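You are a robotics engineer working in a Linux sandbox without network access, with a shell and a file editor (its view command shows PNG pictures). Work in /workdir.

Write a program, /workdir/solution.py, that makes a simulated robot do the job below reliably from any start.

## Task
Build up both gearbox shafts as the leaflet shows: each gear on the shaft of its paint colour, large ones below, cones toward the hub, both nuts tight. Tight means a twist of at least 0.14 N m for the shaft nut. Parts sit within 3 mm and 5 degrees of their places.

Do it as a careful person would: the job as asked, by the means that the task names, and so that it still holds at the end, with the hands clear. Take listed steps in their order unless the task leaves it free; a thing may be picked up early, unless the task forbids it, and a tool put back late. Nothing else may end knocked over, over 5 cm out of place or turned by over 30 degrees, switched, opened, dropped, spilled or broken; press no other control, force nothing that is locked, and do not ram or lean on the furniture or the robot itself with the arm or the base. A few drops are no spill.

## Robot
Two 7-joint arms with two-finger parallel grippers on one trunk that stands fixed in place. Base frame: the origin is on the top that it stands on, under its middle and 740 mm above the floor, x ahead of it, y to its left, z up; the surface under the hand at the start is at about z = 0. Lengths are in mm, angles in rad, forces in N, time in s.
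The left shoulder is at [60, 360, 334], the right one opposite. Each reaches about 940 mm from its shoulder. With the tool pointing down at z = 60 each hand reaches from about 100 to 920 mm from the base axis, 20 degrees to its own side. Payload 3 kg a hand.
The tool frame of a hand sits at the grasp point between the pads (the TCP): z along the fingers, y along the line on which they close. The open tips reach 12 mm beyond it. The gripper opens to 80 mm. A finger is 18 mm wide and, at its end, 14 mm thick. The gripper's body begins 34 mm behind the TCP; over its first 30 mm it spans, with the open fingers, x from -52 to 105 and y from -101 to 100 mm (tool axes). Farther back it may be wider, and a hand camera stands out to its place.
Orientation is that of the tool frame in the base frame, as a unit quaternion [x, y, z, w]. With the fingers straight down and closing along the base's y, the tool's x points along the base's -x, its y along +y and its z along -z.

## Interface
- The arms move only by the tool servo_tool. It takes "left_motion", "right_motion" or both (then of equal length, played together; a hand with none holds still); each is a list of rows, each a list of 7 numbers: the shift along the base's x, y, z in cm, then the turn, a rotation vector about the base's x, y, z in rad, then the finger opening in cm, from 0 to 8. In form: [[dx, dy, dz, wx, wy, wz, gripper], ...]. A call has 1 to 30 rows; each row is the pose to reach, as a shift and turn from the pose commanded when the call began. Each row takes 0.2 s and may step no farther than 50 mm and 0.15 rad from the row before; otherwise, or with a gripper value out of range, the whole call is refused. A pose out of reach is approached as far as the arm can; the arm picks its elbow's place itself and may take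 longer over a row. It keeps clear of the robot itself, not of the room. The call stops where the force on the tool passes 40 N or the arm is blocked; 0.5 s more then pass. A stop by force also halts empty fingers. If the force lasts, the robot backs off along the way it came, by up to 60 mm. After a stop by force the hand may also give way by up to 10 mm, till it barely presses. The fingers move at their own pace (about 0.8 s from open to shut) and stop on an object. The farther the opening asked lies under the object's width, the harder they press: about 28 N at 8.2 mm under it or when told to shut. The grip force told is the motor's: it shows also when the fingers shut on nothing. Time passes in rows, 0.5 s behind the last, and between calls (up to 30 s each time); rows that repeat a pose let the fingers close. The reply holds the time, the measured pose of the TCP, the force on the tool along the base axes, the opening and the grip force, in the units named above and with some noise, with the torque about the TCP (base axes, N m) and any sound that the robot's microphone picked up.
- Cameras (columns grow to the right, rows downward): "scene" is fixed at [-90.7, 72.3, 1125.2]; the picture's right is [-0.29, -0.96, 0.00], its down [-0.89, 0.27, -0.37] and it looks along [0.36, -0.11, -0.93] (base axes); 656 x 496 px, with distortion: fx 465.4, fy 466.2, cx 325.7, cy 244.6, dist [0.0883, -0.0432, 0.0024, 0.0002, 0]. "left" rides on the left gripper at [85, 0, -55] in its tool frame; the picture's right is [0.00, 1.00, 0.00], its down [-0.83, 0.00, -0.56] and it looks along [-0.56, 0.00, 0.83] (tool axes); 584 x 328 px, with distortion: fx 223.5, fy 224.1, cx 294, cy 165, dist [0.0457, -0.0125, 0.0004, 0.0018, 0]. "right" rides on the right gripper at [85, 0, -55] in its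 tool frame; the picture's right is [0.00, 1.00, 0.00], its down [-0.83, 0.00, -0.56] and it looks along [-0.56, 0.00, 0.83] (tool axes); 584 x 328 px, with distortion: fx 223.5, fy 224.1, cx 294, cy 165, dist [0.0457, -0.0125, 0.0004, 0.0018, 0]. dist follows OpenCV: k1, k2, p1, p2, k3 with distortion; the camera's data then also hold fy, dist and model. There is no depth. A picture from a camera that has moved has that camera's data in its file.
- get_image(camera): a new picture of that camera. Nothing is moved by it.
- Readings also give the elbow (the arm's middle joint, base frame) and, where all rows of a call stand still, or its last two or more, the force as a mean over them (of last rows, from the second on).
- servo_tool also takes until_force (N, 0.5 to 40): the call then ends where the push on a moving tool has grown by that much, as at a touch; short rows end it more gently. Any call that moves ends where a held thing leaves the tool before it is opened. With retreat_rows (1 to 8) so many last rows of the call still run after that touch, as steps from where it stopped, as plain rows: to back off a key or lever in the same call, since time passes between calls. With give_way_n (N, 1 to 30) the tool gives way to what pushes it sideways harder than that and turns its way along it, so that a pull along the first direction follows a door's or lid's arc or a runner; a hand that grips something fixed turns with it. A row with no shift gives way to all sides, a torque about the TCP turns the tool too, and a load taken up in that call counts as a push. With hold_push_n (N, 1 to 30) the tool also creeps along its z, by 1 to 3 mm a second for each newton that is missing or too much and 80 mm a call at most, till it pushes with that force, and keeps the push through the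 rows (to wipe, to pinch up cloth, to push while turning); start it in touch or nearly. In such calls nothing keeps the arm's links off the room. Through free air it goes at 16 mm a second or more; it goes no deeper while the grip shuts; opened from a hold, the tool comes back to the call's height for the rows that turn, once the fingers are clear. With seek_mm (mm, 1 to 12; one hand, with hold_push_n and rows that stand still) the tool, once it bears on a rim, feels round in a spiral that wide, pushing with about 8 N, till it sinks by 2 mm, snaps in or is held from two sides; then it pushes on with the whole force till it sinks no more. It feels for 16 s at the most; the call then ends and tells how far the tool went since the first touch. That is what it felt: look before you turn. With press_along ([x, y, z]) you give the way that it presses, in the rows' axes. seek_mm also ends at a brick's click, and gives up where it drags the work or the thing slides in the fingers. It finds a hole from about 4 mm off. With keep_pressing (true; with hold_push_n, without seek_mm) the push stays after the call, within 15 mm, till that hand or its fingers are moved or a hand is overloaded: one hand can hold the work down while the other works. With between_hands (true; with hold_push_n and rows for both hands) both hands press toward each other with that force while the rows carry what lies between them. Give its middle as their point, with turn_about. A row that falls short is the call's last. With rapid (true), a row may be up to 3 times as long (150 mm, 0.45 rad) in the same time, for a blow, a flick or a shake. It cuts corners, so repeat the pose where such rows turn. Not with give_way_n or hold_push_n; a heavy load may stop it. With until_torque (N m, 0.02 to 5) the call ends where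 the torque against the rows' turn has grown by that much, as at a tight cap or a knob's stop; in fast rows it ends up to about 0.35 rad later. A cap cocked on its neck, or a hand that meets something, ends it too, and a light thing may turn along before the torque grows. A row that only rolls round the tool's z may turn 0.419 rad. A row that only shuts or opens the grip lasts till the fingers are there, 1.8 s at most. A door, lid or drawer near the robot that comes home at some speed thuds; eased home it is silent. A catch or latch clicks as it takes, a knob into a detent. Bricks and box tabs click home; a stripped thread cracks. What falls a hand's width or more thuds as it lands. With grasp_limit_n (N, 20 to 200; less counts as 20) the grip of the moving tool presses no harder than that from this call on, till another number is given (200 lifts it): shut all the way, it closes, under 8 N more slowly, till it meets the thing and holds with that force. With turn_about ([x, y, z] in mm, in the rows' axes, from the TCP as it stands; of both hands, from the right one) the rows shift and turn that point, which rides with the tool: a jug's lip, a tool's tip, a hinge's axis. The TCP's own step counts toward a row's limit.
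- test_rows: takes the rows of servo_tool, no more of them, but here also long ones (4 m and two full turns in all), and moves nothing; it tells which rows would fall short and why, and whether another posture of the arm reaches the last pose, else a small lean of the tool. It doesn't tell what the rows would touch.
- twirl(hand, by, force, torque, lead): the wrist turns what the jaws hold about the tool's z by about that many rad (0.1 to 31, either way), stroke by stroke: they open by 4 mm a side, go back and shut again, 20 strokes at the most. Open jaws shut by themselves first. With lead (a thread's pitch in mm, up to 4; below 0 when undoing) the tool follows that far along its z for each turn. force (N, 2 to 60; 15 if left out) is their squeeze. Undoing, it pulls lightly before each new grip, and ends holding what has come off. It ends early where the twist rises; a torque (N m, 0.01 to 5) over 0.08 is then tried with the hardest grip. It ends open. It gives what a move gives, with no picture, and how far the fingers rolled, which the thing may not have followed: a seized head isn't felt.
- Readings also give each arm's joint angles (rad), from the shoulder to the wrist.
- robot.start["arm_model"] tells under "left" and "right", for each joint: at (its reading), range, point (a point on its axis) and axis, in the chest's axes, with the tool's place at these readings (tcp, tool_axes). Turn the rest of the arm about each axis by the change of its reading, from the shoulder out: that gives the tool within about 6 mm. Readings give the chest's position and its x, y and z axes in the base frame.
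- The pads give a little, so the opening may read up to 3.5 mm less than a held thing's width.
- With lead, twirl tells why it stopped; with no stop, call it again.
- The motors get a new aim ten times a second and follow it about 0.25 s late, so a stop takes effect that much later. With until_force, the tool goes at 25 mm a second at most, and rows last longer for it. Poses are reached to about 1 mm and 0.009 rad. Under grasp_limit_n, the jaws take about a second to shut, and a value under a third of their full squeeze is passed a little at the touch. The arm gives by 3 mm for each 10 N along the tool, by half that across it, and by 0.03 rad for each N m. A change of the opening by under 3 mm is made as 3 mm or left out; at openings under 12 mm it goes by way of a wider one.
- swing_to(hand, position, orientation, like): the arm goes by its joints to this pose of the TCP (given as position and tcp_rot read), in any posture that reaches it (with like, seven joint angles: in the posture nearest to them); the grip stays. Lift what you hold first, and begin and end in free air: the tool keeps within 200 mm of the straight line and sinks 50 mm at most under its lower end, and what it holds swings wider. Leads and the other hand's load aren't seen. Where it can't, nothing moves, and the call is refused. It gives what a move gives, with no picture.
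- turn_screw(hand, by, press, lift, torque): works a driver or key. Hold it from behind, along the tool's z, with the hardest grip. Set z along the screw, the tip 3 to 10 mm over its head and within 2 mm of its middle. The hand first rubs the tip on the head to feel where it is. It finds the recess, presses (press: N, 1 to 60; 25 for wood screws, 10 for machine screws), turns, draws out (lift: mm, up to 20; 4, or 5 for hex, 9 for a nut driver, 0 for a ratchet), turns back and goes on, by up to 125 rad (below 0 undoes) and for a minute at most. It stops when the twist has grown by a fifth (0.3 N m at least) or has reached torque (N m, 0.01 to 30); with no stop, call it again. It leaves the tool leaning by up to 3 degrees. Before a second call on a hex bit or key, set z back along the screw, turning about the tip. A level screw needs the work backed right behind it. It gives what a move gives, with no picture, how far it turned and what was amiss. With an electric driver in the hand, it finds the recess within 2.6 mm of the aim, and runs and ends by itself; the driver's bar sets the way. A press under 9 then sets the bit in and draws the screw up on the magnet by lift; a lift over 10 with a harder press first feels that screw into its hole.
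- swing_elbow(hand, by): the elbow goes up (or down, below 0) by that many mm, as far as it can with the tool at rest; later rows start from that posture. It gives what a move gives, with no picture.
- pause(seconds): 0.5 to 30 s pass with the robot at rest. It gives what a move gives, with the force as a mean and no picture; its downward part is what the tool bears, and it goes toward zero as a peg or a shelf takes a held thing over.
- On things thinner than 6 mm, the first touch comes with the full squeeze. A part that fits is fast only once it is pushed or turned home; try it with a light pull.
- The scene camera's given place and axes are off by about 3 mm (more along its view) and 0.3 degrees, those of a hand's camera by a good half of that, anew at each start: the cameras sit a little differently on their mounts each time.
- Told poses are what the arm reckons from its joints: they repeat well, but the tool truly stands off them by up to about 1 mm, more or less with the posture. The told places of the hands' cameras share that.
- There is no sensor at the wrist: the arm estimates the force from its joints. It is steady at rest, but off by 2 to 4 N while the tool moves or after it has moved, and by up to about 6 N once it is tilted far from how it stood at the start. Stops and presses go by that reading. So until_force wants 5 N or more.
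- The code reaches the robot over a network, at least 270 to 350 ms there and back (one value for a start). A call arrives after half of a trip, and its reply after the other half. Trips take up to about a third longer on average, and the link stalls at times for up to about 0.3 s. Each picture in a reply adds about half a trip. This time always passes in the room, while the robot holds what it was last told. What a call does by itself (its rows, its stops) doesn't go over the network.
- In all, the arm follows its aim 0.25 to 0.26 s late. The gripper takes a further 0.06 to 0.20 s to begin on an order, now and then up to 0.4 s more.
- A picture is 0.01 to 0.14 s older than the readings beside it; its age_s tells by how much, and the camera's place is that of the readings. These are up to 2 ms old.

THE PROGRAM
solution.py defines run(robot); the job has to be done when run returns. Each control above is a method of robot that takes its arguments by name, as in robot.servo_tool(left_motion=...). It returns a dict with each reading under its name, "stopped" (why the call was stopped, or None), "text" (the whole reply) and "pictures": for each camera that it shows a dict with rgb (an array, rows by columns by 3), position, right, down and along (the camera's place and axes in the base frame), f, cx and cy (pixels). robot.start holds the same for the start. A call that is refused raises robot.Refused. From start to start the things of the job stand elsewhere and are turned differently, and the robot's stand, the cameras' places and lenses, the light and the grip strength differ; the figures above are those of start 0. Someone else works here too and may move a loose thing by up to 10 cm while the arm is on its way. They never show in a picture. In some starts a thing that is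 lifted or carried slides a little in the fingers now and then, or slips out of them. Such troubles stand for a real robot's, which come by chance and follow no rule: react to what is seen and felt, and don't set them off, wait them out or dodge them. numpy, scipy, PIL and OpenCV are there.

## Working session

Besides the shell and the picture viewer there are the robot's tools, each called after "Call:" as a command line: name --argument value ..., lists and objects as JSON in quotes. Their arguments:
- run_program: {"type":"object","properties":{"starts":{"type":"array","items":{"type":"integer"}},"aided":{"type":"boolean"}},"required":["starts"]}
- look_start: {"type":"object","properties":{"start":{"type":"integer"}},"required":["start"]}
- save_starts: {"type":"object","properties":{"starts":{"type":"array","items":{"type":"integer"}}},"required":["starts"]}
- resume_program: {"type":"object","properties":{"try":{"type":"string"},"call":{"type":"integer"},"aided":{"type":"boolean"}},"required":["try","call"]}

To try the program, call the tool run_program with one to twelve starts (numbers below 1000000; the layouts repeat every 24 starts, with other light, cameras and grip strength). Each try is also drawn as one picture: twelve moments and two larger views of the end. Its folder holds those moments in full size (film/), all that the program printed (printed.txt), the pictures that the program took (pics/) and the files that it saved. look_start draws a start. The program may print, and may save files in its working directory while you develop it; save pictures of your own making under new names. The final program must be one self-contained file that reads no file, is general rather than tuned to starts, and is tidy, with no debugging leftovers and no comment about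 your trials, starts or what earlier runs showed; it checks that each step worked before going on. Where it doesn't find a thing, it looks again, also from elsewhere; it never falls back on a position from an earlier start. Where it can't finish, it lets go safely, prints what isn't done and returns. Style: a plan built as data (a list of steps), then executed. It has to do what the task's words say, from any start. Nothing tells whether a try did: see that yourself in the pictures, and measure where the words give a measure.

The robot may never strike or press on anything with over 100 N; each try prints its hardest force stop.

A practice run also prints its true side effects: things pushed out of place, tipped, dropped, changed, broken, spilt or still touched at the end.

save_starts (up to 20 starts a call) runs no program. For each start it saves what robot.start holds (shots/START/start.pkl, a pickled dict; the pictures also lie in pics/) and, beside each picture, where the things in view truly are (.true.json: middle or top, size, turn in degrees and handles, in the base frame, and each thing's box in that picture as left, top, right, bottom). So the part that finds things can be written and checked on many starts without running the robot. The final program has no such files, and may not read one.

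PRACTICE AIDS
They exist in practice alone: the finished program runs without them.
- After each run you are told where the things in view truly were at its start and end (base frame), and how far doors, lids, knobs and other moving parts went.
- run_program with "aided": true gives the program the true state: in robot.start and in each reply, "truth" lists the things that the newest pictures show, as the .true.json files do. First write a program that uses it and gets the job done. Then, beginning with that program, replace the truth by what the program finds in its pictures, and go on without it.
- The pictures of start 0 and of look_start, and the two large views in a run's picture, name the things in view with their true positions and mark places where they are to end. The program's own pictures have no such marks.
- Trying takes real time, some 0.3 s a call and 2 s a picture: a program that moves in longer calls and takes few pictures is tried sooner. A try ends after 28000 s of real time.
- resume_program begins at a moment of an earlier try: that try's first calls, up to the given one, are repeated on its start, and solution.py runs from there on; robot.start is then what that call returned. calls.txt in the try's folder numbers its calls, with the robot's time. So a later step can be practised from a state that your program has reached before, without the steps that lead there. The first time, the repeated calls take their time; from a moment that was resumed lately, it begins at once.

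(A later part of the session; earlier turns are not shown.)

```bash
cd /workdir; cat src/60_find.py src/65_stray.py
```

```text
# ---------------------------------------------------------------- finding things

CELL = 2.0
BENCH_MIDDLE = np.array([330.0, 0.0])
BENCH_X, BENCH_Y = np.arange(-20, 740, CELL), np.arange(-760, 760, CELL)


def traits(shares):
    """Lightness, redness and yellowness of colours given as shares of the bench top's."""
    red, green, blue = np.moveaxis(shares, -1, 0)
    light = (red + green + blue) / 3
    return np.stack([np.minimum(light, 1.3) - 1, 3 * (red - green) / (light + 0.4),
                     2 * ((red + green) / 2 - blue) / (light + 0.4)], -1).astype(np.float32)


def bench_colour(colours, seen, points):
    """The colour that the bare bench top has at each cell."""
    coarse, seen, points = colours[::4, ::4], seen[::4, ::4], points[::4, ::4]
    far = np.linalg.norm(points[..., :2] - BENCH_MIDDLE, axis=-1)
    sample = coarse[seen & (far <= np.quantile(far[seen], 0.4))]
    low, high = np.quantile(sample.sum(1), [0.4, 0.75])
    bench = usual = np.median(sample[(sample.sum(1) >= low) & (sample.sum(1) <= high)], 0)
    for slack in (0.35, 0.25, 0.15):
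        light, red, yellow = np.moveaxis(traits(coarse / bench), -1, 0)
        bare = (seen & (np.abs(light) < slack) & (np.hypot(red, yellow) < 0.15)).astype(np.float32)[..., None]
        bench = ((cv2.GaussianBlur(coarse * bare, (0, 0), 4) + 1e-3 * usual)
                 / (cv2.GaussianBlur(bare, (0, 0), 4)[..., None] + 1e-3))
    return cv2.resize(bench, colours.shape[1::-1])


def grid(xs, ys):
    return np.stack([*np.meshgrid(xs, ys, indexing="ij"), np.zeros((len(xs), len(ys)))], -1)


def blur(image, width):
    return cv2.GaussianBlur(image, (0, 0), width / CELL)


def contrasts(looks, seen):
    """The traits with most of the broad shading taken out."""
    looks[..., 0] -= 0.85 * blur(looks[..., 0] * seen, 9) / (blur(seen, 9) + 1e-3)
    return looks * seen[..., None] * np.float32([2, 1, 1])


def template(kind, axes, eye):
    """How a thing that lies so on the bench at the origin looks from eye, laid flat, and where."""
    lift = kind.height / 2 * abs(axes[2, 2]) + kind.radius * np.hypot(*axes[2, :2])
    place = lift * UP - kind.height / 2 * axes[:, 2]
    slant = np.linalg.norm(eye[:2]) / max(eye[2] - 2 * lift, 40)
    half = int(min(kind.radius + 14 + 2 * lift * slant, 100) / CELL)
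    points = grid(*[np.arange(-half, half + 1) * CELL] * 2)
    depth, face = cast(kind.solids, (eye - place) @ axes, (points - eye) @ axes)
    drum, met = depth.argmin(0), np.isfinite(depth.min(0))
    paints = np.array([MATERIALS[name] for *_, name in kind.drums])
    out = np.linalg.norm(points, axis=-1)
    shade = 1 - 0.4 * np.exp(np.minimum(kind.radius - out, 0) / (3 + 1.2 * lift))
    shade[out < kind.bore * abs(axes[2, 2])] = 1 / (1 + 2.5 * (kind.height / max(kind.bore, 1)) ** 2)
    wall = ~np.take_along_axis(face, drum[None], 0)[0]
    colours = np.where(met[..., None], paints[drum, wall.astype(int)], shade[..., None])
    pixel = np.linalg.norm(eye) / 224
    looks = traits(blur(colours.astype(np.float32), 0.6 + 0.9 * pixel))
    looks[..., 1:] = blur(looks[..., 1:], 1.4 * pixel)
    area = cv2.dilate(np.float32(met | (out < kind.bore)), np.ones((3, 3)), iterations=3)
    return contrasts(looks, np.ones_like(area)) * area[..., None], area


def cells_behind(points, eye):
    """The cells of the bench (column, row) that lie behind points."""
    behind = eye + (points - eye) * eye[2] / np.maximum(eye[2] - points[..., 2:], 20)
    return (behind[..., 1::-1] - [BENCH_Y[0], BENCH_X[0]]) / CELL


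def hidden(blocks, eye):
    """The cells of the bench that convex blocks hide."""
    cells = np.zeros((len(BENCH_X), len(BENCH_Y)), np.uint8)
    for corners in blocks:
        cv2.fillConvexPoly(cells, cv2.convexHull(np.rint(cells_behind(corners, eye)).astype(np.int32)), 1)
    return cells > 0


class Flat:
    """A picture laid flat on the bench, without what the fixed things of the room hide."""

    def __init__(self, view, room):
        self.eye, points = view.centre, grid(BENCH_X, BENCH_Y)
        pixels = view.project(points)
        seen = view.shows(pixels) & (unit(self.eye - points)[..., 2] > 0.5)
        seen &= ~hidden(room.blocks() + ([room.plate_block()] if room.shafts else []), self.eye)
        self.seen = seen.astype(np.float32)
        colours = view.sample(view.rgb, pixels)
        looks = traits(colours / bench_colour(colours, seen, points))
        self.white = (looks[..., 0] > 0.15) * self.seen
        self.bare = (np.abs(looks) < [0.25, 0.15, 0.15]).all(-1) * self.seen
        odd = np.minimum(np.linalg.norm(looks, axis=-1), 0.6) * self.seen
        self.busy = blur(odd, 10) - blur(odd, 40) / (blur(self.seen, 40) + 1e-3) > 0.08
        looks = contrasts(looks, self.seen)
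        self.layers = np.pad(np.dstack([looks, (looks ** 2).sum(-1), self.seen]), ((50, 50), (50, 50), (0, 0)))

    def match(self, kind, axes, where):
        """How well the thing fits (0 to 1) in each cell of where, and how much that counts."""
        fit, weight = np.zeros_like(self.seen), cv2.erode(self.seen, np.ones((15, 15)))
        size = int(self.eye[2] / 7 / CELL)
        for i, j in np.unique(np.argwhere(where & (self.seen > 0)) // size, axis=0) * size:
            tile = np.s_[i:i + size, j:j + size]
            middle = np.array([BENCH_X[tile[0]].mean(), BENCH_Y[tile[1]].mean(), 0])
            looks, area = template(kind, axes, self.eye - middle)
            own, half, (rows, columns) = (looks ** 2).sum(-1), len(area) // 2, fit[tile].shape
            window = self.layers[i + 50 - half:i + 50 + half + rows, j + 50 - half:j + 50 + half + columns]
            shared = cv2.matchTemplate(window[..., :3].copy(), looks, cv2.TM_CCORR)
            there = cv2.matchTemplate(window[..., 3].copy(), area, cv2.TM_CCORR)
            shown = cv2.matchTemplate(window[..., 4].copy(), own, cv2.TM_CCORR)
            fit[tile] = 2 * shared / (there + shown + 1)
            weight[tile] = np.clip(2.5 * shown / own.sum() - 1.5, 0, 1)
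        return cv2.dilate(fit, np.ones((3, 3))), weight


def average(values, weights):
    return sum(v * w for v, w in zip(values, weights)) / (sum(weights) + 0.02)


def busy_cells(flats):
    busy = average([flat.busy for flat in flats], [flat.seen for flat in flats]) > 0.4
    return cv2.erode(busy.astype(np.uint8), np.ones((7, 7))) > 0


def best_places(flats, kind, axes, where, count):
    """The places where a thing fits best in all pictures together, each as (fit, place)."""
    fits = average(*zip(*(flat.match(kind, axes, where) for flat in flats))) * where
    fits, places = blur(fits, 2), []
    for _ in range(count):
        i, j = np.unravel_index(fits.argmax(), fits.shape)
        places.append((float(fits[i, j]), np.array([BENCH_X[i], BENCH_Y[j], 0.0])))
        cv2.circle(fits, (int(j), int(i)), int(1.5 * kind.radius / CELL), 0, -1)
    return places


def find_bench(flats):
    """The cells of the bench top, without its rim and the benches beside it."""
    bare = average([flat.bare for flat in flats], [flat.seen for flat in flats]) > 0.6
    _, labels, sizes, _ = cv2.connectedComponentsWithStats(cv2.erode(bare.astype(np.uint8), np.ones((5, 5))))
    cells = np.argwhere(labels == 1 + sizes[1:, cv2.CC_STAT_AREA].argmax())
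    depths = np.bincount(cells[:, 1])
    first, *_, last = np.flatnonzero(depths > 0.5 * depths.max())
    cells = cells[(cells[:, 1] >= first) & (cells[:, 1] <= last)]
    bench = cv2.fillConvexPoly(np.zeros(bare.shape, np.uint8), cv2.convexHull(cells[:, ::-1]), 1)
    return cv2.erode(bench, np.ones((7, 7))) > 0


def find_leaflet(flats):
    """The middle of the leaflet's lower edge and its turn, or None."""
    white = average([flat.white for flat in flats], [flat.seen for flat in flats])
    cells = grid(*[np.arange(-270, 271, CELL)] * 2)
    best, leaflet = 0.4, None
    for yaw in np.arange(-0.5, 0.5, 0.02):
        x, y, _ = np.moveaxis(np.abs(cells @ turn([0, 0, yaw]) - [6, 0, 0]) * [1, 1, 0], -1, 0)
        ahead = np.abs((cells @ turn([0, 0, yaw]))[..., 0] + 10) < 8
        margin, beside = (x < 6) & (y < LEAFLET_WIDTH / 2), (x < 6) & (y > LEAFLET_WIDTH / 2) & (y < 260)
        kernel = (margin * 1.0 - beside - 0.75 * (ahead & (y < 260))) / margin.sum()
        fits = cv2.filter2D(np.float32(white), -1, kernel, borderType=cv2.BORDER_CONSTANT)
        fits[BENCH_X < 250] = 0
        i, j = np.unravel_index(fits.argmax(), fits.shape)
        if fits[i, j] > best:
            best, leaflet = fits[i, j], np.array([BENCH_X[i], BENCH_Y[j], yaw])
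    return leaflet


def find_shafts(flats, where):
    """Both shafts by their painted feet, or none."""
    where = where & (cv2.dilate(busy_cells(flats).astype(np.uint8), np.ones((15, 15))) > 0)
    yellow, blue = (best_places(flats, SHAFTS[colour], np.eye(3), where, 3) for colour in ("yellow", "blue"))
    pairs = [(a + b, first, second) for a, first in yellow for b, second in blue
             if min(a, b) > 0.45 and abs(np.linalg.norm(first - second) - SHAFT_SPACING) < 12]
    if not pairs:
        return {}
    _, first, second = max(pairs, key=lambda pair: pair[0])
    return {"yellow": Shaft("yellow", first), "blue": Shaft("blue", second)}


def find_parts(flats, where, wanted, least=0.55):
    """Loose parts, the surest first; wanted tells how many of each kind there are."""
    where = where & busy_cells(flats)
    sightings = [(fit, Part(kind, place)) for kind, count in wanted.items() if count
                 for fit, place in best_places(flats, kind, np.eye(3), where, count + 3)]
    parts = []
    for fit, part in sorted(sightings, key=lambda sighting: -sighting[0]):
        free = all(np.linalg.norm(part.place - known.place) > 0.7 * (part.kind.radius + known.kind.radius)
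                   for known in parts)
        if fit > least and free and sum(known.kind is part.kind for known in parts) < wanted[part.kind]:
            part.fit = fit
            parts.append(part)
    return parts


# ---------------------------------------------------------------- finding a part that has fallen

LEAST_FIT = 0.42
BENCH_SHADES = {1.1: 0.0, 0.9: 0.0, 0.72: 0.4, 0.58: 1.2, 0.45: 2.5}       # and how unlikely each is
PLATE_COLOURS = np.array([(0.30, 0.33, 0.38), (0.22, 0.24, 0.27)])


def likeness(shares, colours):
    """How like each of some colours the shares of the bench top's colour are, from 0 to 1."""
    def scaled(values):
        return np.concatenate([np.log(values.mean(-1, keepdims=True) + 0.05) / 0.27,
                               traits(values)[..., 1:] / [0.17, 0.17]], -1).astype(np.float32)
    return 1 / (1 + ((scaled(shares)[..., None, :] - scaled(colours)) ** 2).sum(-1) / 8) ** 4


class Clues:
    """What a picture shows on the bench and the plate, apart from the things that are known."""

    def __init__(self, view, room, bench):
        self.view, self.eye, points = view, view.centre, grid(BENCH_X, BENCH_Y)
        pixels = view.project(points)
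        parts = [prism(place * [1, 1, 0], radius + 3, 0, top) for place, radius, top in map(Part.drum, room.loose)]
        seen = (cv2.dilate(bench.astype(np.uint8), np.ones((7, 7))) > 0) & view.shows(pixels)
        seen &= (unit(self.eye - points)[..., 2] > 0.4) & ~hidden(room.blocks() + room.label_blocks() + parts, self.eye)
        plate = hidden([room.plate_block()], self.eye)
        colour = bench_colour(view.sample(view.rgb, pixels), seen & ~plate, points)
        self.layers = np.dstack([colour, seen * (1 + plate)]).astype(np.float32)

    def odds(self, points, kind):
        """How much likelier (log) each drum's lit and shaded colour is at points than the bare ground."""
        cells = cells_behind(points, self.eye).astype(np.float32)
        layers = cv2.remap(self.layers, cells, None, cv2.INTER_NEAREST, borderMode=cv2.BORDER_CONSTANT)
        shares, ground = self.view.sample(self.view.rgb, self.view.project(points)) / (layers[..., :3] + 1), layers[..., 3:]
        bench = likeness(shares, np.outer(list(BENCH_SHADES), np.ones(3))) * np.exp(-np.array([*BENCH_SHADES.values()]))
        bare = np.where(ground > 1, likeness(shares, PLATE_COLOURS).max(-1, keepdims=True), bench.max(-1, keepdims=True))
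        colours = np.array([MATERIALS[name] for *_, name in kind.drums]).reshape(-1, 3)
        return np.log((likeness(shares, colours) + 0.05) / (bare + 0.05)) * (ground > 0), ground[..., 0] > 0


def odd_places(clues, kind, count):
    """The places where the pictures show most of a kind's colours."""
    points = grid(BENCH_X[::2], BENCH_Y[::2]) + (kind.height / 2 + 4) * UP
    odds, seen = zip(*(clue.odds(points, kind) for clue in clues))
    odd = np.float32(sum(np.clip(each.max(-1), -0.3, 2) for each in odds) / (sum(seen) + 1))
    odd, places = blur(odd, 0.3 * kind.radius) - 0.7 * blur(odd, kind.radius), []
    for _ in range(count):
        i, j = np.unravel_index(odd.argmax(), odd.shape)
        places.append(points[i, j])
        cv2.circle(odd, (int(j), int(i)), int(0.8 * kind.radius / CELL), -1, -1)
    return places


def axes_along(direction):
    return Rotation.align_vectors([direction], [UP])[0].as_matrix()


def best_pose(clues, kind, centre, directions, shifts, floors, cell):
    """How well and how a part fits best: along one of the directions, shifted from centre, on one of the floors."""
    inner = int(1.1 * np.hypot(kind.radius, kind.height / 2) / cell)
    outer = inner + int((np.abs(shifts).sum(1).max() + 2 * kind.radius) / cell)
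    patches = []
    for clue in clues:
        across = axes_along(centre - clue.eye)[:, :2]
        points = centre + grid(*[np.arange(-outer, outer + 1) * cell] * 2)[..., :2] @ across.T
        odds, seen = clue.odds(points, kind)
        core = np.s_[outer - inner:outer + inner + 1, outer - inner:outer + inner + 1]
        patches.append((clue.eye, across, points[core] - clue.eye, odds, seen[core].mean()))
    area = np.pi * (kind.radius / cell) ** 2 * (sum(patch[-1] for patch in patches) + 0.3)
    poses = []
    for direction in directions:
        axes = axes_along(direction)
        foot = centre - kind.height / 2 * axes[:, 2]
        moves = np.array([(*shift, floor + kind.depth(axes[2]) - foot[2]) for floor in floors for shift in shifts])
        scores = 0
        for eye, across, rays, odds, _ in patches:
            depth, face = cast(kind.solids, (eye - foot) @ axes, rays @ axes)
            rows, columns = np.nonzero(np.isfinite(depth.min(0)))
            drum = depth.argmin(0)[rows, columns]
            hits = (eye - foot + rays[rows, columns] * depth[drum, rows, columns, None]) @ axes
            normals = np.where(face[drum, rows, columns, None], UP, unit(hits * [1, 1, 0])) @ axes.T
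            shaded = normals[:, 2] * -np.sign((normals * rays[rows, columns]).sum(1)) < 0.45
            steps = np.rint(moves @ across / cell).astype(int) + outer - inner
            scores += odds[rows + steps[:, :1], columns + steps[:, 1:], 2 * drum + shaded].sum(1)
        poses.append((scores.max() / area, Part(kind, foot + moves[scores.argmax()], axes, fallen=True)))
    return sorted(poses, key=lambda pose: -pose[0])


def fit_fallen(clues, kind, place, room):
    """How a part lies near a place, and how well that fits the pictures."""
    directions = [turn([0, 0, yaw]) @ [np.sin(tilt), 0, np.cos(tilt)]
                  for tilt in np.radians(np.arange(0, 181 if kind.upside_down else 91, 15))
                  for yaw in np.linspace(0, 2 * np.pi, int(20 * np.sin(tilt)) + 1, endpoint=False)]
    middle, axes = room.plate()
    floors = [0] + [PLATE_TOP] * bool((np.abs((place - middle) @ axes)[:2] < PLATE_HALF + 15).all())
    cell = kind.radius / 9
    poses = best_pose(clues, kind, place, directions, lattice(*[np.arange(-7, 8) * cell] * 2), floors, cell)
    rivals = [poses[0], next(pose for pose in poses if pose[1].axes[:, 2] @ poses[0][1].axes[:, 2] < 0.7)]
    for step in (0.12, 0.06, 0.03):
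        rivals = [best_pose(clues, kind, part.middle(), lattice(*[[-step, 0, step]] * 2, [1]) @ part.axes.T,
                            lattice(*[np.arange(-3, 4) * step * kind.radius / 2] * 2), floors, cell / 2.5)[0]
                  for _, part in rivals]
    return max(rivals, key=lambda pose: pose[0])
```

```bash
cd /workdir; sed -n 1,330p src/70_job.py
```

```text
# ---------------------------------------------------------------- the job

# Survey poses: bearing from the arm's foot (degrees, outward), distance and tilt (degrees).
SURVEY = [(45, 330, 35), (8, 490, 25), (-5, 300, 40), (-30, 490, 25), (-60, 330, 35)]
SECOND_LOOK = [(65, 360, 30), (28, 470, 20), (20, 290, 42), (-12, 440, 15), (-42, 400, 20), (-78, 340, 30)]
SURVEY_HEIGHT = 350.0
CAMERA_SLANT = 34.0                         # degrees between the fingers and the camera's line of sight
# Poses for a close look: turn from the arm's bearing, and height.
CIRCLE = [(1.4, 165), (0.0, 165), (-1.4, 165), (-2.8, 165), (0.0, 230)]
YAWS = np.radians(np.arange(0, 360, 15))
GRIP_TILTS = np.radians([0, -14, -27, 15, 30, 42, 52, 58, 66, 74, 82])
TURNING_TILTS = np.radians([-27, 46, 52, 58])
TIP_REACH = 12.0                            # of the finger tips, beyond the TCP
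FINGER_OFFSET = 47.0                        # from the TCP to the middle of a finger, when fully open
PALM_DEPTH = 43.0                           # how far a shaft may come in between the fingers
PLAY = 16.0                                 # how much wider than a part the fingers open
NUT_PITCH, NUT_TORQUE = 1.5, 0.25
CLEAR_OF_SHAFT = SHAFT_TOP + 30


@dataclass
class Hold:
    """A part in a hand: its foot and its axes in the tool frame."""
    hand: str
    kind: Kind
    foot: np.ndarray
    axes: np.ndarray

    def foot_at(self, position, axes):
        return position + axes @ self.foot

    def moved(self, values):
        """The hold after the part has slid (three values) and tipped (two) between the pads."""
        pivot = (self.kind.tip_height + self.kind.height) / 2 * UP
        tipped = self.axes @ turn([values[3], values[4], 0])
        return replace(self, foot=self.foot + self.axes @ (values[:3] + pivot) - tipped @ pivot, axes=tipped)

    def tool_pose(self, foot, frame):
        """The pose of the tool that gives the part these axes, with its foot at a place."""
        axes = frame @ self.axes.T
        return foot - axes @ self.foot, axes

    def shape(self):
        """Spheres in the tool frame that fill the part."""
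        thickness = min(self.kind.height, self.kind.radius) / 2
        centres = prism(np.zeros(3), self.kind.radius - thickness, thickness, self.kind.height - thickness)
        return np.column_stack([self.foot + centres @ self.axes.T, np.full(len(centres), 1.3 * thickness)])


class Job:
    def __init__(self, robot):
        self.room = Room()
        self.mover = Mover(robot, self.room)
        self.mounts = {hand: None for hand in HANDS}
        self.bench = self.hold = self.hand = None

    def look(self, hand):
        picture = self.mover.call("get_image", camera=hand)["pictures"][hand]
        tool = *self.mover.pose(hand), self.mover.width(hand), self.mover.load[hand] is not None
        return View(picture, self.mounts[hand], tool)

    def flats(self, views):
        return [Flat(view, self.room) for view in views]

    def still_upright(self):
        fitted = [kind for shaft in self.room.shafts.values() for kind, _ in shaft.stack]
        fallen = [part.kind for part in self.room.loose if part.fallen]
        return {kind: kind.count - (fitted + fallen).count(kind) for kind in KINDS}

    def upright_parts(self, views, where):
        for place, radius, _ in (part.drum() for part in self.room.loose if part.fallen):
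            where = where & (np.linalg.norm(grid(BENCH_X, BENCH_Y) - place * [1, 1, 0], axis=-1) > radius + 10)
        return find_parts(self.flats(views), where, self.still_upright())

    # ---- finding out where things are

    def rise(self, hand, bearing, distance, tilt):
        """Takes a hand to a survey pose; tells whether it got there."""
        arm = self.mover.arms[hand]
        yaw = arm.side * np.radians(bearing)
        position = arm.foot + [distance * np.cos(yaw), distance * np.sin(yaw), SURVEY_HEIGHT]
        postures, found = arm.solve(position, tool_axes(yaw, np.radians(tilt)), arm.seed(position, yaw))
        return found[0] and self.mover.swing(hand, postures[0])

    def rise_over(self, hand, place, tilt):
        """Takes a hand to a survey pose that has a place in the middle of its picture."""
        arm = self.mover.arms[hand]
        distance = np.linalg.norm(place - arm.foot) + 80 - 300 * np.tan(np.radians(CAMERA_SLANT - tilt))
        return self.rise(hand, np.degrees(arm.side * arm.bearing(place)), np.clip(distance, 300, 500), tilt)

    def tour(self, poses):
        """Pictures of the whole bench from both hands."""
        hands = sorted(HANDS, key=lambda hand: -abs(self.mover.pose(hand)[0][1]))
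        views = [self.look(hand) for hand in hands if self.rise(hand, *poses[0])]
        for hand in hands:
            views += [self.look(hand) for pose in poses[1:] if self.rise(hand, *pose)]
            self.mover.park(hand)
        return views

    def survey(self):
        """Finds the leaflet, the shafts and the loose parts."""
        views = []
        for poses in (SURVEY, SECOND_LOOK):
            views += self.tour(poses)
            if not self.room.shafts:
                flats = self.flats(views)
                self.bench, self.room.leaflet = find_bench(flats), find_leaflet(flats)
                self.room.shafts = find_shafts(self.flats(views), self.bench)
            parts = self.upright_parts(views, self.bench)
            self.room.loose = parts + [part for part in self.room.loose if part.fallen]
            if self.room.shafts and len(parts) == sum(self.still_upright().values()):
                return
        if not self.room.shafts:
            raise Trouble("the shafts are not to be seen")

    def circle(self, hand, place):
        """Pictures of a place from all sides."""
        arm, views = self.mover.arms[hand], []
        for twist, height in CIRCLE:
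            yaw, poses = arm.bearing(place) + arm.side * twist, []
            for lean in (0, 0.25, 0.5):
                axes = turn(lean * np.cross(UP, unit((place - arm.foot) * [1, 1, 0]))) @ tool_axes(yaw)
                poses.append((place * [1, 1, 0] - height * axes[:, 2] + 30 * lean * UP, axes, 0 * UP, 200 * lean))
            with suppress(NoWay):
                self.mover.begin(self.mover.ways(hand, poses, None, None))
                views.append(self.look(hand))
        return views

    def measure_shafts(self, hand):
        """Looks at both shafts from all sides, which also tells how the camera sits on its mount."""
        shafts = sorted(self.room.shafts.values(), key=lambda shaft: -self.mover.arms[hand].side * shaft.place[1])
        views = [(view, shaft.colour) for shaft in shafts for view in self.circle(hand, shaft.place)]
        mount, places, share = calibrate(views, self.room.shafts)
        if share < 0.55 or len(views) < 6:
            raise Trouble(f"the {hand} camera does not show the shafts clearly")
        self.mounts[hand] = mount
        for colour, shaft in self.room.shafts.items():
            shaft.measured[hand] = places[colour]
            shaft.place = places[colour] * [1, 1, 0]

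    def notice(self, view, centre, but=None):
        """Brings the upright parts round a place up to date with a picture; returns those that it shows."""
        near = np.linalg.norm(grid(BENCH_X, BENCH_Y) - centre, axis=-1) < 170
        seen = [part for part in self.upright_parts([view], self.bench & near) if part.kind is not but]
        pairs = [(np.linalg.norm(new.place - part.place), new, part)
                 for new in seen for part in self.room.loose if new.kind is part.kind and not part.fallen]
        shown = []
        for distance, new, part in sorted(pairs, key=lambda pair: pair[0]):
            taken = any(np.linalg.norm(new.place - known.place) < known.kind.radius + 12
                        for known in self.room.loose if known.kind is not new.kind)
            if new in seen and part not in shown and (distance < 12 or distance < 130 and not taken):
                place, share = locate(view, new.kind, new.place, 4.5)
                seen.remove(new)
                if share > 0.4:
                    part.place = place
                    shown.append(part)
        return shown

    def fallen_in(self, views, kind):
        """How a part may lie that is not yet accounted for in some pictures, as (fit, part), the best first."""
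        clues = [Clues(view, self.room, self.bench) for view in views]
        poses = [fit_fallen(clues, kind, place, self.room) for place in odd_places(clues, kind, 3)] if views else []
        return sorted(poses, key=lambda pose: -pose[0])

    def fallen_near(self, hand, kind, place):
        views = self.circle(hand, place) or self.circle(other(hand), place)
        for view in views[-1:]:
            self.notice(view, place * [1, 1, 0], but=kind)
        return self.fallen_in(views, kind)

    def confirm(self, hand, guesses, looked_at=None):
        """Notes the first of some guesses at a fallen part that a close look bears out; tells if one did."""
        for fit, guess in guesses:
            poses = [(fit, guess)]
            if fit > -0.1 and (looked_at is None or np.linalg.norm((guess.middle() - looked_at)[:2]) > 60):
                reach = {each: np.linalg.norm(guess.place - self.mover.arms[each].foot) for each in HANDS}
                hand = min(HANDS, key=lambda each: abs(reach[each] - 500) + 100 * (each != hand))
                poses = self.fallen_near(hand, guess.kind, guess.middle())
            for close_fit, part in poses:
                if close_fit > LEAST_FIT and np.linalg.norm(part.middle() - guess.middle()) < 60:
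                    self.room.loose.append(part.settled())
                    return True
        return False

    def find_near(self, hand, kind, place):
        return self.confirm(hand, self.fallen_near(hand, kind, place), place)

    def find_anywhere(self, kind):
        views = []
        for poses in (SURVEY, SECOND_LOOK):
            views += self.tour(poses)
            if self.confirm(HANDS[0], self.fallen_in(views, kind)):
                return
        raise Trouble(f"no {kind.name} is to be seen")

    def find_again(self, hand, kind, place):
        if not self.find_near(hand, kind, place):
            self.find_anywhere(kind)

    def shows(self, view, part):
        """Whether a picture shows a part: an upright one near its place, which is noted, or a fallen one as it was."""
        if not part.fallen:
            if part in self.notice(view, part.place):
                return True
            place, share = locate(view, part.kind, part.place, 3)
            if share > 0.6:
                part.place = place
            return share > 0.6
        others = replace(self.room, loose=[each for each in self.room.loose if each is not part])
        floor = part.place[2] - part.kind.depth(part.axes[2])
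        fit, now = best_pose([Clues(view, others, self.bench)], part.kind, part.middle(), [part.axes[:, 2]],
                             lattice(*[np.arange(-12, 13, 2.0)] * 2), [floor], 1.5)[0]
        return fit > 0.5 * LEAST_FIT and np.linalg.norm(now.middle() - part.middle()) < 6

    # ---- picking up

    def threading_merits(self, kind, shaft, lowest):
        """How well each hand can put a part on a shaft with each tilt; those that cannot are left out."""
        part, merits = Part(kind, shaft.place + lowest * UP), {hand: {} for hand in HANDS}
        for hand in HANDS:
            for tilt in GRIP_TILTS:
                poses = [(*part.grip(yaw, tilt), (SHAFT_TOP + 20 - lowest) * UP, 0) for yaw in YAWS]
                ways = self.mover.ways(hand, poses, kind.grip_width + PLAY, shaft)
                if ways:
                    merits[hand][tilt] = max(way.merit for way in ways) / 2 - (100 if kind is NUT else 25) * abs(tilt)
        return merits

    def grips(self, part, merits, ends=None):
        """The clear ways to grip a part by one of its ends, with the hands and tilts that have a merit."""
        ways = []
        for end in ends or [part] + [part.inverted()] * (part.fallen and part.kind.upside_down is None):
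            for hand in HANDS:
                far = 0.03 * np.linalg.norm(part.place - self.mover.arms[hand].foot)
                poses = [(*end.grip(yaw, tilt), far - merit) for tilt, merit in merits[hand].items() for yaw in YAWS]
                poses = [(position, axes, 55 * unit(UP - axes[:, 2]), demerit + 40 * abs(axes[2, 1]))
                         for position, axes, demerit in poses if axes[2, 2] < -0.2 and abs(axes[2, 1]) < 0.55]
                if poses and end.kind.grip_width < FULLY_OPEN - 5:
                    opening = min(end.kind.grip_width + PLAY, FULLY_OPEN)
                    ways += [replace(way, part=part, end=end) for way in self.mover.ways(hand, poses, opening, part)]
        return ways

    def search(self, hand, part):
        """Looks for a part from higher up, from all sides, then all over the bench; tells if it lies as it did."""
        middle = part.middle()
        if not part.fallen and self.rise_over(hand, middle, 30) and part in self.notice(self.look(hand), part.place):
            return np.linalg.norm(part.middle() - middle) < 4
        self.room.loose.remove(part)
        self.find_again(hand, part.kind, middle)
        found = self.room.loose[-1]
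        if np.linalg.norm(found.middle() - middle) > 4 or abs(found.axes[:, 2] @ part.axes[:, 2]) < 0.98:
            return False
        self.room.loose[-1] = part
        return True

    def grasp(self, ways, failed):
        """Tries the best of some ways to grip and lift a part; tells whether it is held."""
        mover = self.mover
        ways = [replace(way, merit=way.merit - 40 * sum(map(way.is_like, failed))) for way in ways]
        opening = min(max(way.end.kind.grip_width for way in ways) + PLAY, FULLY_OPEN)
        way = mover.begin(ways, opening)
        hand, part, above, expected = way.hand, way.part, mover.aim[way.hand], way.part.place
        if not self.shows(self.look(hand), part):
            if not self.search(hand, part):
                return False
            mover.begin([way], opening)
        shift = part.place - expected
        if np.linalg.norm(shift) > 8:
            return False
        failed.append(way)
        posture, found = mover.arms[hand].solve(way.position + shift, way.axes, mover.posture(hand))
        if not found[0] or mover.margin(hand, posture, opening, part)[0] < -4:
            return False
        if mover.glide(hand, way.position + shift + 3 * unit(above[0] - way.position), way.axes, until_force=12):
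            mover.glide(hand, way.position + shift, pace=1, until_force=8)
            mover.glide(hand, opening=0)
            if abs(mover.width(hand) - way.end.kind.grip_width) < 4:
                self.take(hand, part, way.end)
                if not any(mover.glide(hand, *above) or not self.holding() for _ in range(3)):
                    raise Trouble(f"the {part.kind.name} cannot be lifted")
                self.check_hold()
                return True
            mover.glide(hand, opening=opening)
        mover.glide(hand, *above)
        if part.fallen:
            self.search(hand, part)
        return False

    def pick(self, kind, merits):
        """Takes the part of a kind that is easiest to get at; lays it otherwise first if no grip will do."""
        failed = []
        for _ in range(12):
            if not any(part.kind is kind for part in self.room.loose):
                self.find_anywhere(kind)
            parts = [part for part in self.room.loose if part.kind is kind]
            ways = [way for part in parts for way in self.grips(part, merits)]
            if any(sum(map(way.is_like, failed)) < 2 for way in ways):
                if self.grasp(ways, failed):
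                    return
                continue
            ways = self.any_grips(parts[0])
            if not any(sum(map(way.is_like, failed)) < 2 for way in ways):
                self.drag(parts[0])
            elif self.grasp(ways, failed):
                self.set_down(kind)
        raise Trouble(f"the {kind.name} could not be gripped")

    def any_grips(self, part):
        """The ways to grip a part only to lay it otherwise: by its head if possible, else by its foot."""
        anyhow, turning = (dict.fromkeys(HANDS, dict.fromkeys(tilts, 0)) for tilts in (GRIP_TILTS, TURNING_TILTS))
        return self.grips(part, anyhow) or self.grips(part, turning, [part.inverted()])

    def drag(self, part):
        """Draws a part to where there is more room, with one finger tip in its bore or on its top."""
        mover, spot = self.mover, part.middle() - 2.5 * UP
        pulls = [turn([0, 0, yaw]) @ [length, 0, 0] for yaw in YAWS[::2] for length in (55, 100)]
        needed = min(part.kind.radius, self.room.gap(spot * [1, 1, 0] + 35 * UP, part)) - 2
        pulls = [pull for pull in pulls
                 if self.room.gap(np.linspace(spot, spot + pull, 8) * [1, 1, 0] + 35 * UP, part).min() > needed]
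        tools = [tool_axes(yaw, tilt) for tilt in GRIP_TILTS[:7] for yaw in YAWS]
        poses = [(spot - axes @ (LOWER_EDGE * [np.sign(round(axes[2, 0], 3)), 0, 1] + [0, side * FINGER_OFFSET, 0]), axes)
                 for axes in tools for side in (-1, 1)]
        starts = [way for hand in HANDS for way in mover.ways(
            hand, [(*pose, 70 * UP, 0) for pose in poses], FULLY_OPEN, part, LEAST_CLEARANCE)]
        for pull in sorted(pulls, key=lambda pull: -self.room_round((spot + pull)[None] * [1, 1, 0], part)[0]):
            ways = [way for way in starts if mover.margin(
                way.hand, mover.arms[way.hand].shifted(way.start[None], pull - 70 * UP), FULLY_OPEN, part, PARKED,
                LEAST_CLEARANCE)[0] > 0]
            if ways:
                break
```

```bash
cd /workdir; sed -n 331,600p src/70_job.py; cat src/80_plan.py; sed -n 80,200p dev/wrap.py; cat dev/x4.py dev/mk4.sh dev/res.sh
```

```text
        else:
            raise Trouble(f"no hand can get at the {part.kind.name}")
        way = mover.begin(ways, FULLY_OPEN)
        hand = way.hand
        mover.glide(hand, way.position + (part.drum()[2] - spot[2] + 8) * UP, way.axes, until_force=12)
        mover.glide(hand, way.position, pace=2, until_force=8)
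        mover.glide(hand, mover.aim[hand][0] + pull, pace=4, until_force=20)
        mover.glide(hand, mover.aim[hand][0] + 70 * UP)
        self.room.loose.remove(part)
        self.find_again(hand, part.kind, spot + pull)

    def take(self, hand, part, end):
        """Notes how a part sits in the fingers, which have squared it between them."""
        position, axes = self.mover.pose(hand)
        up = unit(end.axes[:, 2] @ axes * [1, 0, 1])
        foot = (end.middle() - position) @ axes * [1, 0, 1] - end.kind.height / 2 * up
        self.hold = Hold(hand, end.kind, foot, np.column_stack([np.cross([0, 1, 0], up), [0, 1, 0], up]))
        self.room.loose.remove(part)
        self.hand, self.mover.load[hand] = hand, self.hold

    def holding(self):
        return self.hold is not None and self.mover.width(self.hold.hand) > self.hold.kind.grip_width - 8

    def check_hold(self):
        if not self.holding():
            raise Trouble(f"the {self.hold.kind.name} has slipped out of the fingers")

    def let_go(self, rise_to):
        """Opens the fingers and takes them straight up."""
        mover, hand = self.mover, self.hold.hand
        mover.glide(hand, opening=self.hold.kind.grip_width + PLAY)
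        self.hold = mover.load[hand] = None
        position = mover.aim[hand][0]
        mover.glide(hand, [*position[:2], max(position[2], rise_to)])

    def carrying_ways(self, foot, rise, skip=None, tilt=0.0):
        """The ways to lower the held part, tilted so, until its foot or the foot's plumb line is at a place."""
        hold = self.hold
        bearing, poses = self.mover.arms[hold.hand].bearing(foot), []
        for twist in YAWS - np.pi:
            frame = turn([0, 0, bearing + twist]) @ turn([0, tilt, 0])
            poses.append((*hold.tool_pose(foot, frame), rise * UP, 8 * abs(twist)))
        return self.mover.ways(hold.hand, poses, None, skip)

    def room_round(self, places, skip=None):
        """How far places on the bench are from its edge, from the things on it and from the robot."""
        to_edge = cv2.distanceTransform(np.pad(self.bench, 1).astype(np.uint8), cv2.DIST_L2, 3) * CELL
        posts = [np.zeros(3)] + [arm.foot for arm in self.mover.arms.values()]
        return np.min([View.sample(to_edge, cells_behind(places, 1000 * UP) + 1), self.room.gap(places, skip),
                       *(np.linalg.norm(places - post, axis=1) - 100 for post in posts)], 0)

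    def free_place(self, hand):
        """A place near a hand where the bench is bare all round."""
        cells = grid(BENCH_X, BENCH_Y)[::8, ::8].reshape(-1, 3)
        reach = np.linalg.norm(cells - self.mover.arms[hand].foot, axis=1)
        away = np.linalg.norm(cells - self.mover.pose(hand)[0], axis=1)
        return cells[(np.minimum(self.room_round(cells), 150) - 0.4 * np.abs(reach - 460) - 0.1 * away).argmax()]

    def set_down(self, kind):
        """Puts the held part on the bench: upright if the hand can, else on its side."""
        mover, hold, place = self.mover, self.hold, self.free_place(self.hold.hand)
        side = kind.side_tilt if hold.kind is kind else np.pi - kind.side_tilt
        for tilts, above in [([0], 1)] * (hold.kind is kind) + [([side, -side], above) for above in (1, 5, 10)]:
            feet = [place + (hold.kind.depth(turn([0, tilt, 0])[2]) + above) * UP for tilt in tilts]
            ways = [way for foot, tilt in zip(feet, tilts) for way in self.carrying_ways(foot, 50, None, tilt)]
            if ways:
                break
        way = mover.begin(ways)
        self.check_hold()
        mover.glide(hold.hand, way.position + 8 * UP, way.axes)
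        mover.glide(hold.hand, way.position - UP * (above == 1), pace=2, until_force=8)
        self.let_go(way.position[2] + 60)
        if tilts == [0]:
            self.room.loose.append(Part(kind, place))
        else:
            self.find_again(hold.hand, kind, place)

    # ---- fitting

    def gauge(self):
        """Measures how the part sits in the fingers now."""
        hold = self.hold
        view, (position, axes) = self.look(hold.hand), self.mover.pose(hold.hand)
        self.check_hold()

        def sighting(values):
            now = hold.moved(values)
            return Sighting(view, hold.kind, position + axes @ now.foot, axes @ now.axes)

        unmoved = np.zeros(5)
        slides = lattice(np.arange(-8, 8.1), [0], np.arange(-12, 3.1, 0.75), [0], np.arange(-0.4, 0.41, 0.08))
        near, near_share = fit_edges(sighting, [unmoved], unmoved, np.array([0.4, 0.3, 0.4, 0.003, 0.005]))
        far, far_share = fit_edges(sighting, slides, unmoved, np.array([1.5, 0.3, 2.0, 0.005, 0.04]))
        if max(near_share, far_share) < 0.45:
            raise Trouble(f"the {hold.kind.name} is askew in the fingers")
        self.hold = hold.moved(far if far_share > near_share + 0.12 else near)

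    def thread(self, shaft, lowest):
        """Carries the held part over a shaft and lowers it, as far as the hand can go with it."""
        mover, hand, kind = self.mover, self.hold.hand, self.hold.kind
        place = shaft.measured[hand]
        frame = mover.begin(self.carrying_ways(place + lowest * UP, SHAFT_TOP + 20 - lowest, shaft)).axes @ self.hold.axes
        self.gauge()
        mover.glide(hand, *self.hold.tool_pose(place + (SHAFT_TOP + 5) * UP, frame))
        self.check_hold()
        mover.glide(hand, self.hold.tool_pose(place + lowest * UP, frame)[0], pace=2.5,
                    until_force=6 if kind is NUT else 12)
        if self.holding() and self.hold.foot_at(*mover.pose(hand))[2] > SHAFT_TOP - 4:
            mover.glide(hand, rest=2, hold_push_n=8, seek_mm=4, press_along=[0, 0, -1])
            mover.aim[hand] = mover.pose(hand)
        if self.hold.foot_at(*mover.pose(hand))[2] > SHAFT_TOP - 4:
            self.check_hold()
            mover.glide(hand, mover.aim[hand][0] + 20 * UP)
            raise Trouble(f"the {kind.name} does not go over the shaft")

    def put_on(self, kind, colour, lowest):
        """Fetches a part and lets it go on a shaft; begins anew if it slips or sticks."""
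        shaft, lowest = self.room.shafts[colour], max(lowest, SHAFT_TOP - PALM_DEPTH - kind.tip_height)
        merits = self.threading_merits(kind, shaft, lowest)
        for attempts_left in range(7, -1, -1):
            try:
                if self.holding():
                    self.set_down(kind)
                elif self.hold is not None and self.fell_on(shaft, kind):
                    break
                self.pick(kind, merits)
                self.thread(shaft, lowest)
                self.let_go(CLEAR_OF_SHAFT)
                break
            except Trouble as trouble:
                if self.hold is None or not attempts_left:
                    raise
                print(f"Trying again: {trouble}.")
        shaft.stack.append((kind, lowest))

    def fell_on(self, shaft, kind):
        """Finds a part that has slipped; tells whether it has fallen onto its shaft."""
        place = self.mover.pose(self.hand)[0]
        self.let_go(CLEAR_OF_SHAFT)
        if self.find_near(self.hand, kind, place):
            return False
        lowest = max([seat for _, seat in shaft.stack], default=36) + 4
        if np.linalg.norm((place - shaft.place)[:2]) < 60 and self.seen_height(shaft, kind, lowest) < SHAFT_TOP:
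            return True
        self.find_anywhere(kind)
        return False

    def hover(self, shaft, opening=None):
        """Brings a hand over a shaft with the fingers straight down: the one in use, if it reaches."""
        mover, ways = self.mover, []
        position, axes = mover.pose(self.hand)
        if np.linalg.norm((position - shaft.place)[:2]) < 8 and axes[2, 2] < -0.995:
            axes = tool_axes(yaw_of(axes))
        else:
            for hand in HANDS:
                bearing = mover.arms[hand].bearing(shaft.place)
                poses = [(shaft.measured[hand] + CLEAR_OF_SHAFT * UP, tool_axes(bearing + twist), 0 * UP,
                          8 * abs(twist) + 25 * (hand != self.hand)) for twist in YAWS - np.pi]
                ways += mover.ways(hand, poses, None, shaft)
            way = mover.begin(ways)
            self.hand, axes = way.hand, way.axes
        mover.glide(self.hand, shaft.measured[self.hand] + CLEAR_OF_SHAFT * UP, axes, opening)

    def seen_height(self, shaft, kind, seat):
        """How high a picture shows the foot of the uppermost part on a shaft; infinite if it shows none."""
        self.hover(shaft)
        view, place = self.look(self.hand), shaft.measured[self.hand]

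        def sighting(values):
            screens = [(0, 11.5, -values[2], SHAFT_TOP - 17 - values[2]), (0, 8.5, 0, SHAFT_TOP - values[2])]
            return Sighting(view, kind, place + values[:3], turn([*values[3:], 0]), screens)

        trials = lattice([0], [0], np.arange(seat - 4, SHAFT_TOP, 1.0), [0], [0])
        values, share = fit_edges(sighting, trials, np.array([0, 0, seat, 0, 0]), np.array([0.5, 0.5, 30, 0.03, 0.03]))
        return values[2] if share > 0.5 else np.inf

    def press(self, shaft, seat):
        """Pushes the uppermost part down, with a finger tip on each side of the shaft; tells how far it went."""
        mover, kind, opening = self.mover, shaft.stack[-1][0], 29
        top, ways = seat + kind.height, []
        rise = (SHAFT_TOP + 25 - top) * UP
        for hand in HANDS:
            tools = [tool_axes(yaw, np.radians(60)) for yaw in YAWS]
            poses = [(shaft.measured[hand] + top * UP - axes @ LOWER_EDGE, axes, rise,
                      0.02 * np.linalg.norm(shaft.place - mover.pose(hand)[0])) for axes in tools]
            ways += mover.ways(hand, poses, opening, shaft)
        way = mover.begin(ways, opening)
        hand = self.hand = way.hand
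        mover.glide(hand, way.position + rise, way.axes)
        mover.glide(hand, way.position + 5 * UP, pace=5)
        for depth in (3, 6, 8, 10):
            if mover.reading["stopped"] or mover.reading[f"{hand}_ft_force"][2] > 28:
                break
            mover.glide(hand, way.position - depth * UP, pace=2, rest=2)
        reached = mover.pose(hand)[0][2] - way.position[2] + seat
        mover.glide(hand, way.position + rise)
        return reached

    def seat(self, colour, seat):
        """Sees to it that the uppermost part on a shaft is down on its seat."""
        shaft = self.room.shafts[colour]
        kind = shaft.stack[-1][0]
        seated = kind is not BEARING and abs(self.seen_height(shaft, kind, seat) - seat) < 2
        if not (seated or any(abs(self.press(shaft, seat) - seat) < 1.5 for _ in range(3))):
            raise Trouble(f"the {kind.name} is not on its seat")
        shaft.stack[-1] = kind, seat

    def felt_height(self, shaft, seat):
        """How high the foot of the nut is, by touching its top on both sides of the shaft."""
        self.hover(shaft, 20)
        mover, hand, place = self.mover, self.hand, shaft.measured[self.hand]
        mover.glide(hand, place + (seat + NUT.height + TIP_REACH - 4) * UP, pace=2, until_force=7)
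        height = mover.pose(hand)[0][2] - place[2] - TIP_REACH - NUT.height
        self.hover(shaft)
        return height

    def twirl(self, by):
        """Turns the nut; tells whether it has stopped."""
        mover, hand = self.mover, self.hand
        reply = mover.call("twirl", hand=hand, by=by, force=15, torque=NUT_TORQUE, lead=np.sign(by) * NUT_PITCH)
        mover.aim[hand], mover.asked[hand] = mover.pose(hand), mover.width(hand)
        return bool(reply["stopped"])

    def tighten(self, colour, seat):
        """Runs the nut down until it stands on its seat and withstands the torque there."""
        shaft, jammed_at = self.room.shafts[colour], np.inf
        for _ in range(8):
            height = self.felt_height(shaft, seat)
            if height < seat - 2:
                raise Trouble("the nut is not on the shaft")
            seated = height < seat + 2
            self.hover(shaft, NUT.grip_width + PLAY)
            self.mover.glide(self.hand, shaft.measured[self.hand] + (height + NUT.tip_height + TIP_REACH) * UP)
            if not seated and abs(height - jammed_at) < 1:
                self.twirl(-7)
            stopped = self.twirl(min(20, 6 + 2 * np.pi * max(height - seat, 0) / NUT_PITCH))
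            self.mover.glide(self.hand, shaft.measured[self.hand] + CLEAR_OF_SHAFT * UP, opening=NUT.grip_width + PLAY)
            if seated and stopped:
                shaft.stack[-1] = NUT, seat
                return
            jammed_at = height if stopped else np.inf
        raise Trouble("the nut does not come tight on its seat")

    def withdraw(self):
        """Puts down what is still held and takes the hands well above the work, as far as that can be done."""
        if self.holding():
            with suppress(Trouble):
                self.set_down(self.hold.kind)
        for hand in HANDS:
            with suppress(Trouble):
                low = self.mover.pose(hand)[0][2] < SURVEY_HEIGHT - 30
                if low and not (self.room.shafts and self.rise_over(hand, self.room.plate()[0], 0)):
                    self.mover.park(hand)

# ---------------------------------------------------------------- the plan

# What goes on each shaft, from below: the kinds for the two shafts, the height of their seat,
# the height to which the hand brings them, and what takes them the rest of the way.
BUILD_ORDER = [
    (BEARING, BEARING, 40, 122, Job.seat),
    (LARGE["yellow"], LARGE["blue"], 54, 56, Job.seat),
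    (RING, RING, 73, 75, Job.seat),
    (HUB, HUB, 77, 79, Job.seat),
    (RING, RING, 95, 100, Job.seat),
    (SMALL["yellow"], SMALL["blue"], 95, 97, Job.seat),
    (NUT, NUT, 123, 128, Job.tighten)]


def plan():
    """The steps of the job, each as (words, method of Job, arguments)."""
    steps = [("survey the bench", Job.survey, ())]
    steps += [(f"measure the shafts with the {hand} hand", Job.measure_shafts, (hand,)) for hand in HANDS]
    for *kinds, seat, release, finish in BUILD_ORDER:
        for kind, colour in zip(kinds, SHAFTS):
            steps += [(f"put a {kind.name} on the {colour} shaft", Job.put_on, (kind, colour, release)),
                      (f"{finish.__name__} that {kind.name}", finish, (colour, seat))]
    return steps


def run(robot):
    job, steps = Job(robot), plan()
    for number, (words, action, arguments) in enumerate(steps):
        try:
            action(job, *arguments)
        except Trouble as trouble:
            print(f"Stopped: {trouble}. Not done:", *(words for words, *_ in steps[number:]), sep="\n- ")
            break
    else:
        print("Both shafts are built up and both nuts are tight.")
    job.withdraw()
_ff=fit_fallen
def fit_fallen(*a):
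    f,p=_ff(*a); _p('   fallen',p.kind.name,round(float(f),2),p.middle(),p.axes[:,2],_near(p.middle(),15)); return f,p
_sl=Job.shows
def _s(self,v,p):
    r=_sl(self,v,p)
    if p.fallen or not r: _p('   shows',r,_near(p.middle(),30))
    return r
Job.shows=_s
TN={'ball bearing':BEARING,'brass synchro ring':RING,'synchro hub':HUB,'shaft nut':NUT,**{f'large {c} marked gear':LARGE[c] for c in LARGE},**{f'small {c} marked gear':SMALL[c] for c in SMALL}}
def recover(job,kind,hand,near):
    m=job.mover; n0=_D['n']; _p('## recover',kind.name,'call',n0)
    _P(open(f's{n0:03d}.pkl','wb')).dump({**_state(job),'kind':kind,'near':near,'h':hand,'step':0})
    for p in job.room.loose: p.skip=p.kind is kind
    res=''; shaft=job.room.shafts['yellow']; lowest=max(80,SHAFT_TOP - PALM_DEPTH - kind.tip_height) if kind is not NUT else 128
    try:
        job.find_again(hand,kind,near); p=job.room.loose[-1]
        res=f"lies {p.middle().round()} tilt {np.degrees(np.arccos(np.clip(p.axes[2,2],-1,1))):.0f}"
        for att in range(4):
            try:
                if job.holding(): job.set_down(kind)
                elif job.hold is not None:
                    pl=m.pose(job.hand)[0]; job.let_go(168); job.find_again(job.hand,kind,pl); res+=' slip'
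                job.pick(kind,job.threading_merits(kind,shaft,lowest))
                m.begin(job.carrying_ways(shaft.measured[job.hold.hand]+lowest*UP,SHAFT_TOP+20-lowest,shaft))
                job.gauge(); foot=job.hold.foot_at(*m.pose(job.hand)); T=_near(foot,20)
                res+=f" OK off {(np.array(T[0][1][:2])-foot[:2]).round(1)} tilt {T[0][2]}" if T else ' OK?'
                job.set_down(kind); break
            except Trouble as e:
                if job.hold is None: raise
                res+=f' again({e})'
    except Trouble as e: res+=f' FAIL {e}'
    except Exception: res+=' CRASH'; _p(traceback.format_exc())
    for p in job.room.loose: p.skip=False
    print(n0,kind.name,res,_D['n']-n0)
    if job.hold: job.let_go(120)
def run(robot):
    if _RESUME:
        S=_U(open(f'/workdir/runs/{_RESUME[0]}/s{_RESUME[1]:03d}.pkl','rb')).load(); _D['n']=_RESUME[1]
        robot.start={**S['start'],**S.get('reading',{}),**robot.start}
    _D['start']={k:v for k,v in robot.start.items() if k not in('pictures','truth')}
    job=Job(robot); m=job.mover; rng=np.random.default_rng(int(abs(robot.start['left_position'][0])*10)+_SEED)
    if _RESUME:
        job.room.__dict__.update(S['room'].__dict__); job.mounts=S['mounts']; job.hand=S['hand']; job.bench=np.unpackbits(S['bench'])[:len(BENCH_X)*len(BENCH_Y)].reshape(len(BENCH_X),-1)>0
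        for h in HANDS: job.mover.asked[h]=job.mover.width(h)
        return recover(job,S['kind'],S['h'],S['near'])
    job.survey()
    for h in HANDS: job.measure_shafts(h)
    kinds=[SMALL['yellow'],SMALL['blue'],LARGE['blue'],NUT,HUB,BEARING,RING]; rng.shuffle(kinds)
    for kind in kinds+[LARGE['yellow']]:
        try:
            ways=[w for part in job.room.loose if part.kind is kind and not part.fallen for w in job.grips(part,{h:{0.0:0} for h in HANDS})]
            if not ways or not (job.grasp(ways,[]) ): continue
            hand=job.hold.hand; mid,ax=job.room.plate()
            for _ in range(200):
                if rng.random()<0.5: target=mid+ax@(rng.uniform(-1,1,3)*[150,85,0])
                else: target=np.array([rng.uniform(250,480),rng.uniform(-250,250),0])
                if min(np.linalg.norm(target-p.middle()*[1,1,0]) for p in job.room.loose)<85 or job.room.leaflet_gap(target)<70: continue
                if min(np.linalg.norm(target-s.place) for s in job.room.shafts.values())<55: continue
                tilt=rng.choice([0.3,0.9,1.2,1.5,1.8])
                ways=job.carrying_ways(target+rng.uniform(70,130)*UP,0,None,tilt)
                if ways: break
            try: m.begin(ways)
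            except Trouble: pass
            near=m.pose(hand)[0]; job.let_go(168)
        except Trouble as e:
            print('trouble',e)
            if job.hold: job.let_go(120)
            continue
        recover(job,kind,hand,near)
_SEED=0
cd /workdir; sh dev/mk.sh dev/x4.py
sed -i 's/for part in self.room.loose if part.kind is kind\]$/for part in self.room.loose if part.kind is kind and not getattr(part,"skip",0)]/' solution.py
[ -n "$1" ] && echo "_RESUME=('$1',$2,None)" >> solution.py; grep -c 'getattr(part,"skip"' solution.py
# usage: res.sh run call [last step]
cd /workdir; sh dev/mk.sh $4; echo "_RESUME=('$1',$2,${3:-None})" >> solution.py
```

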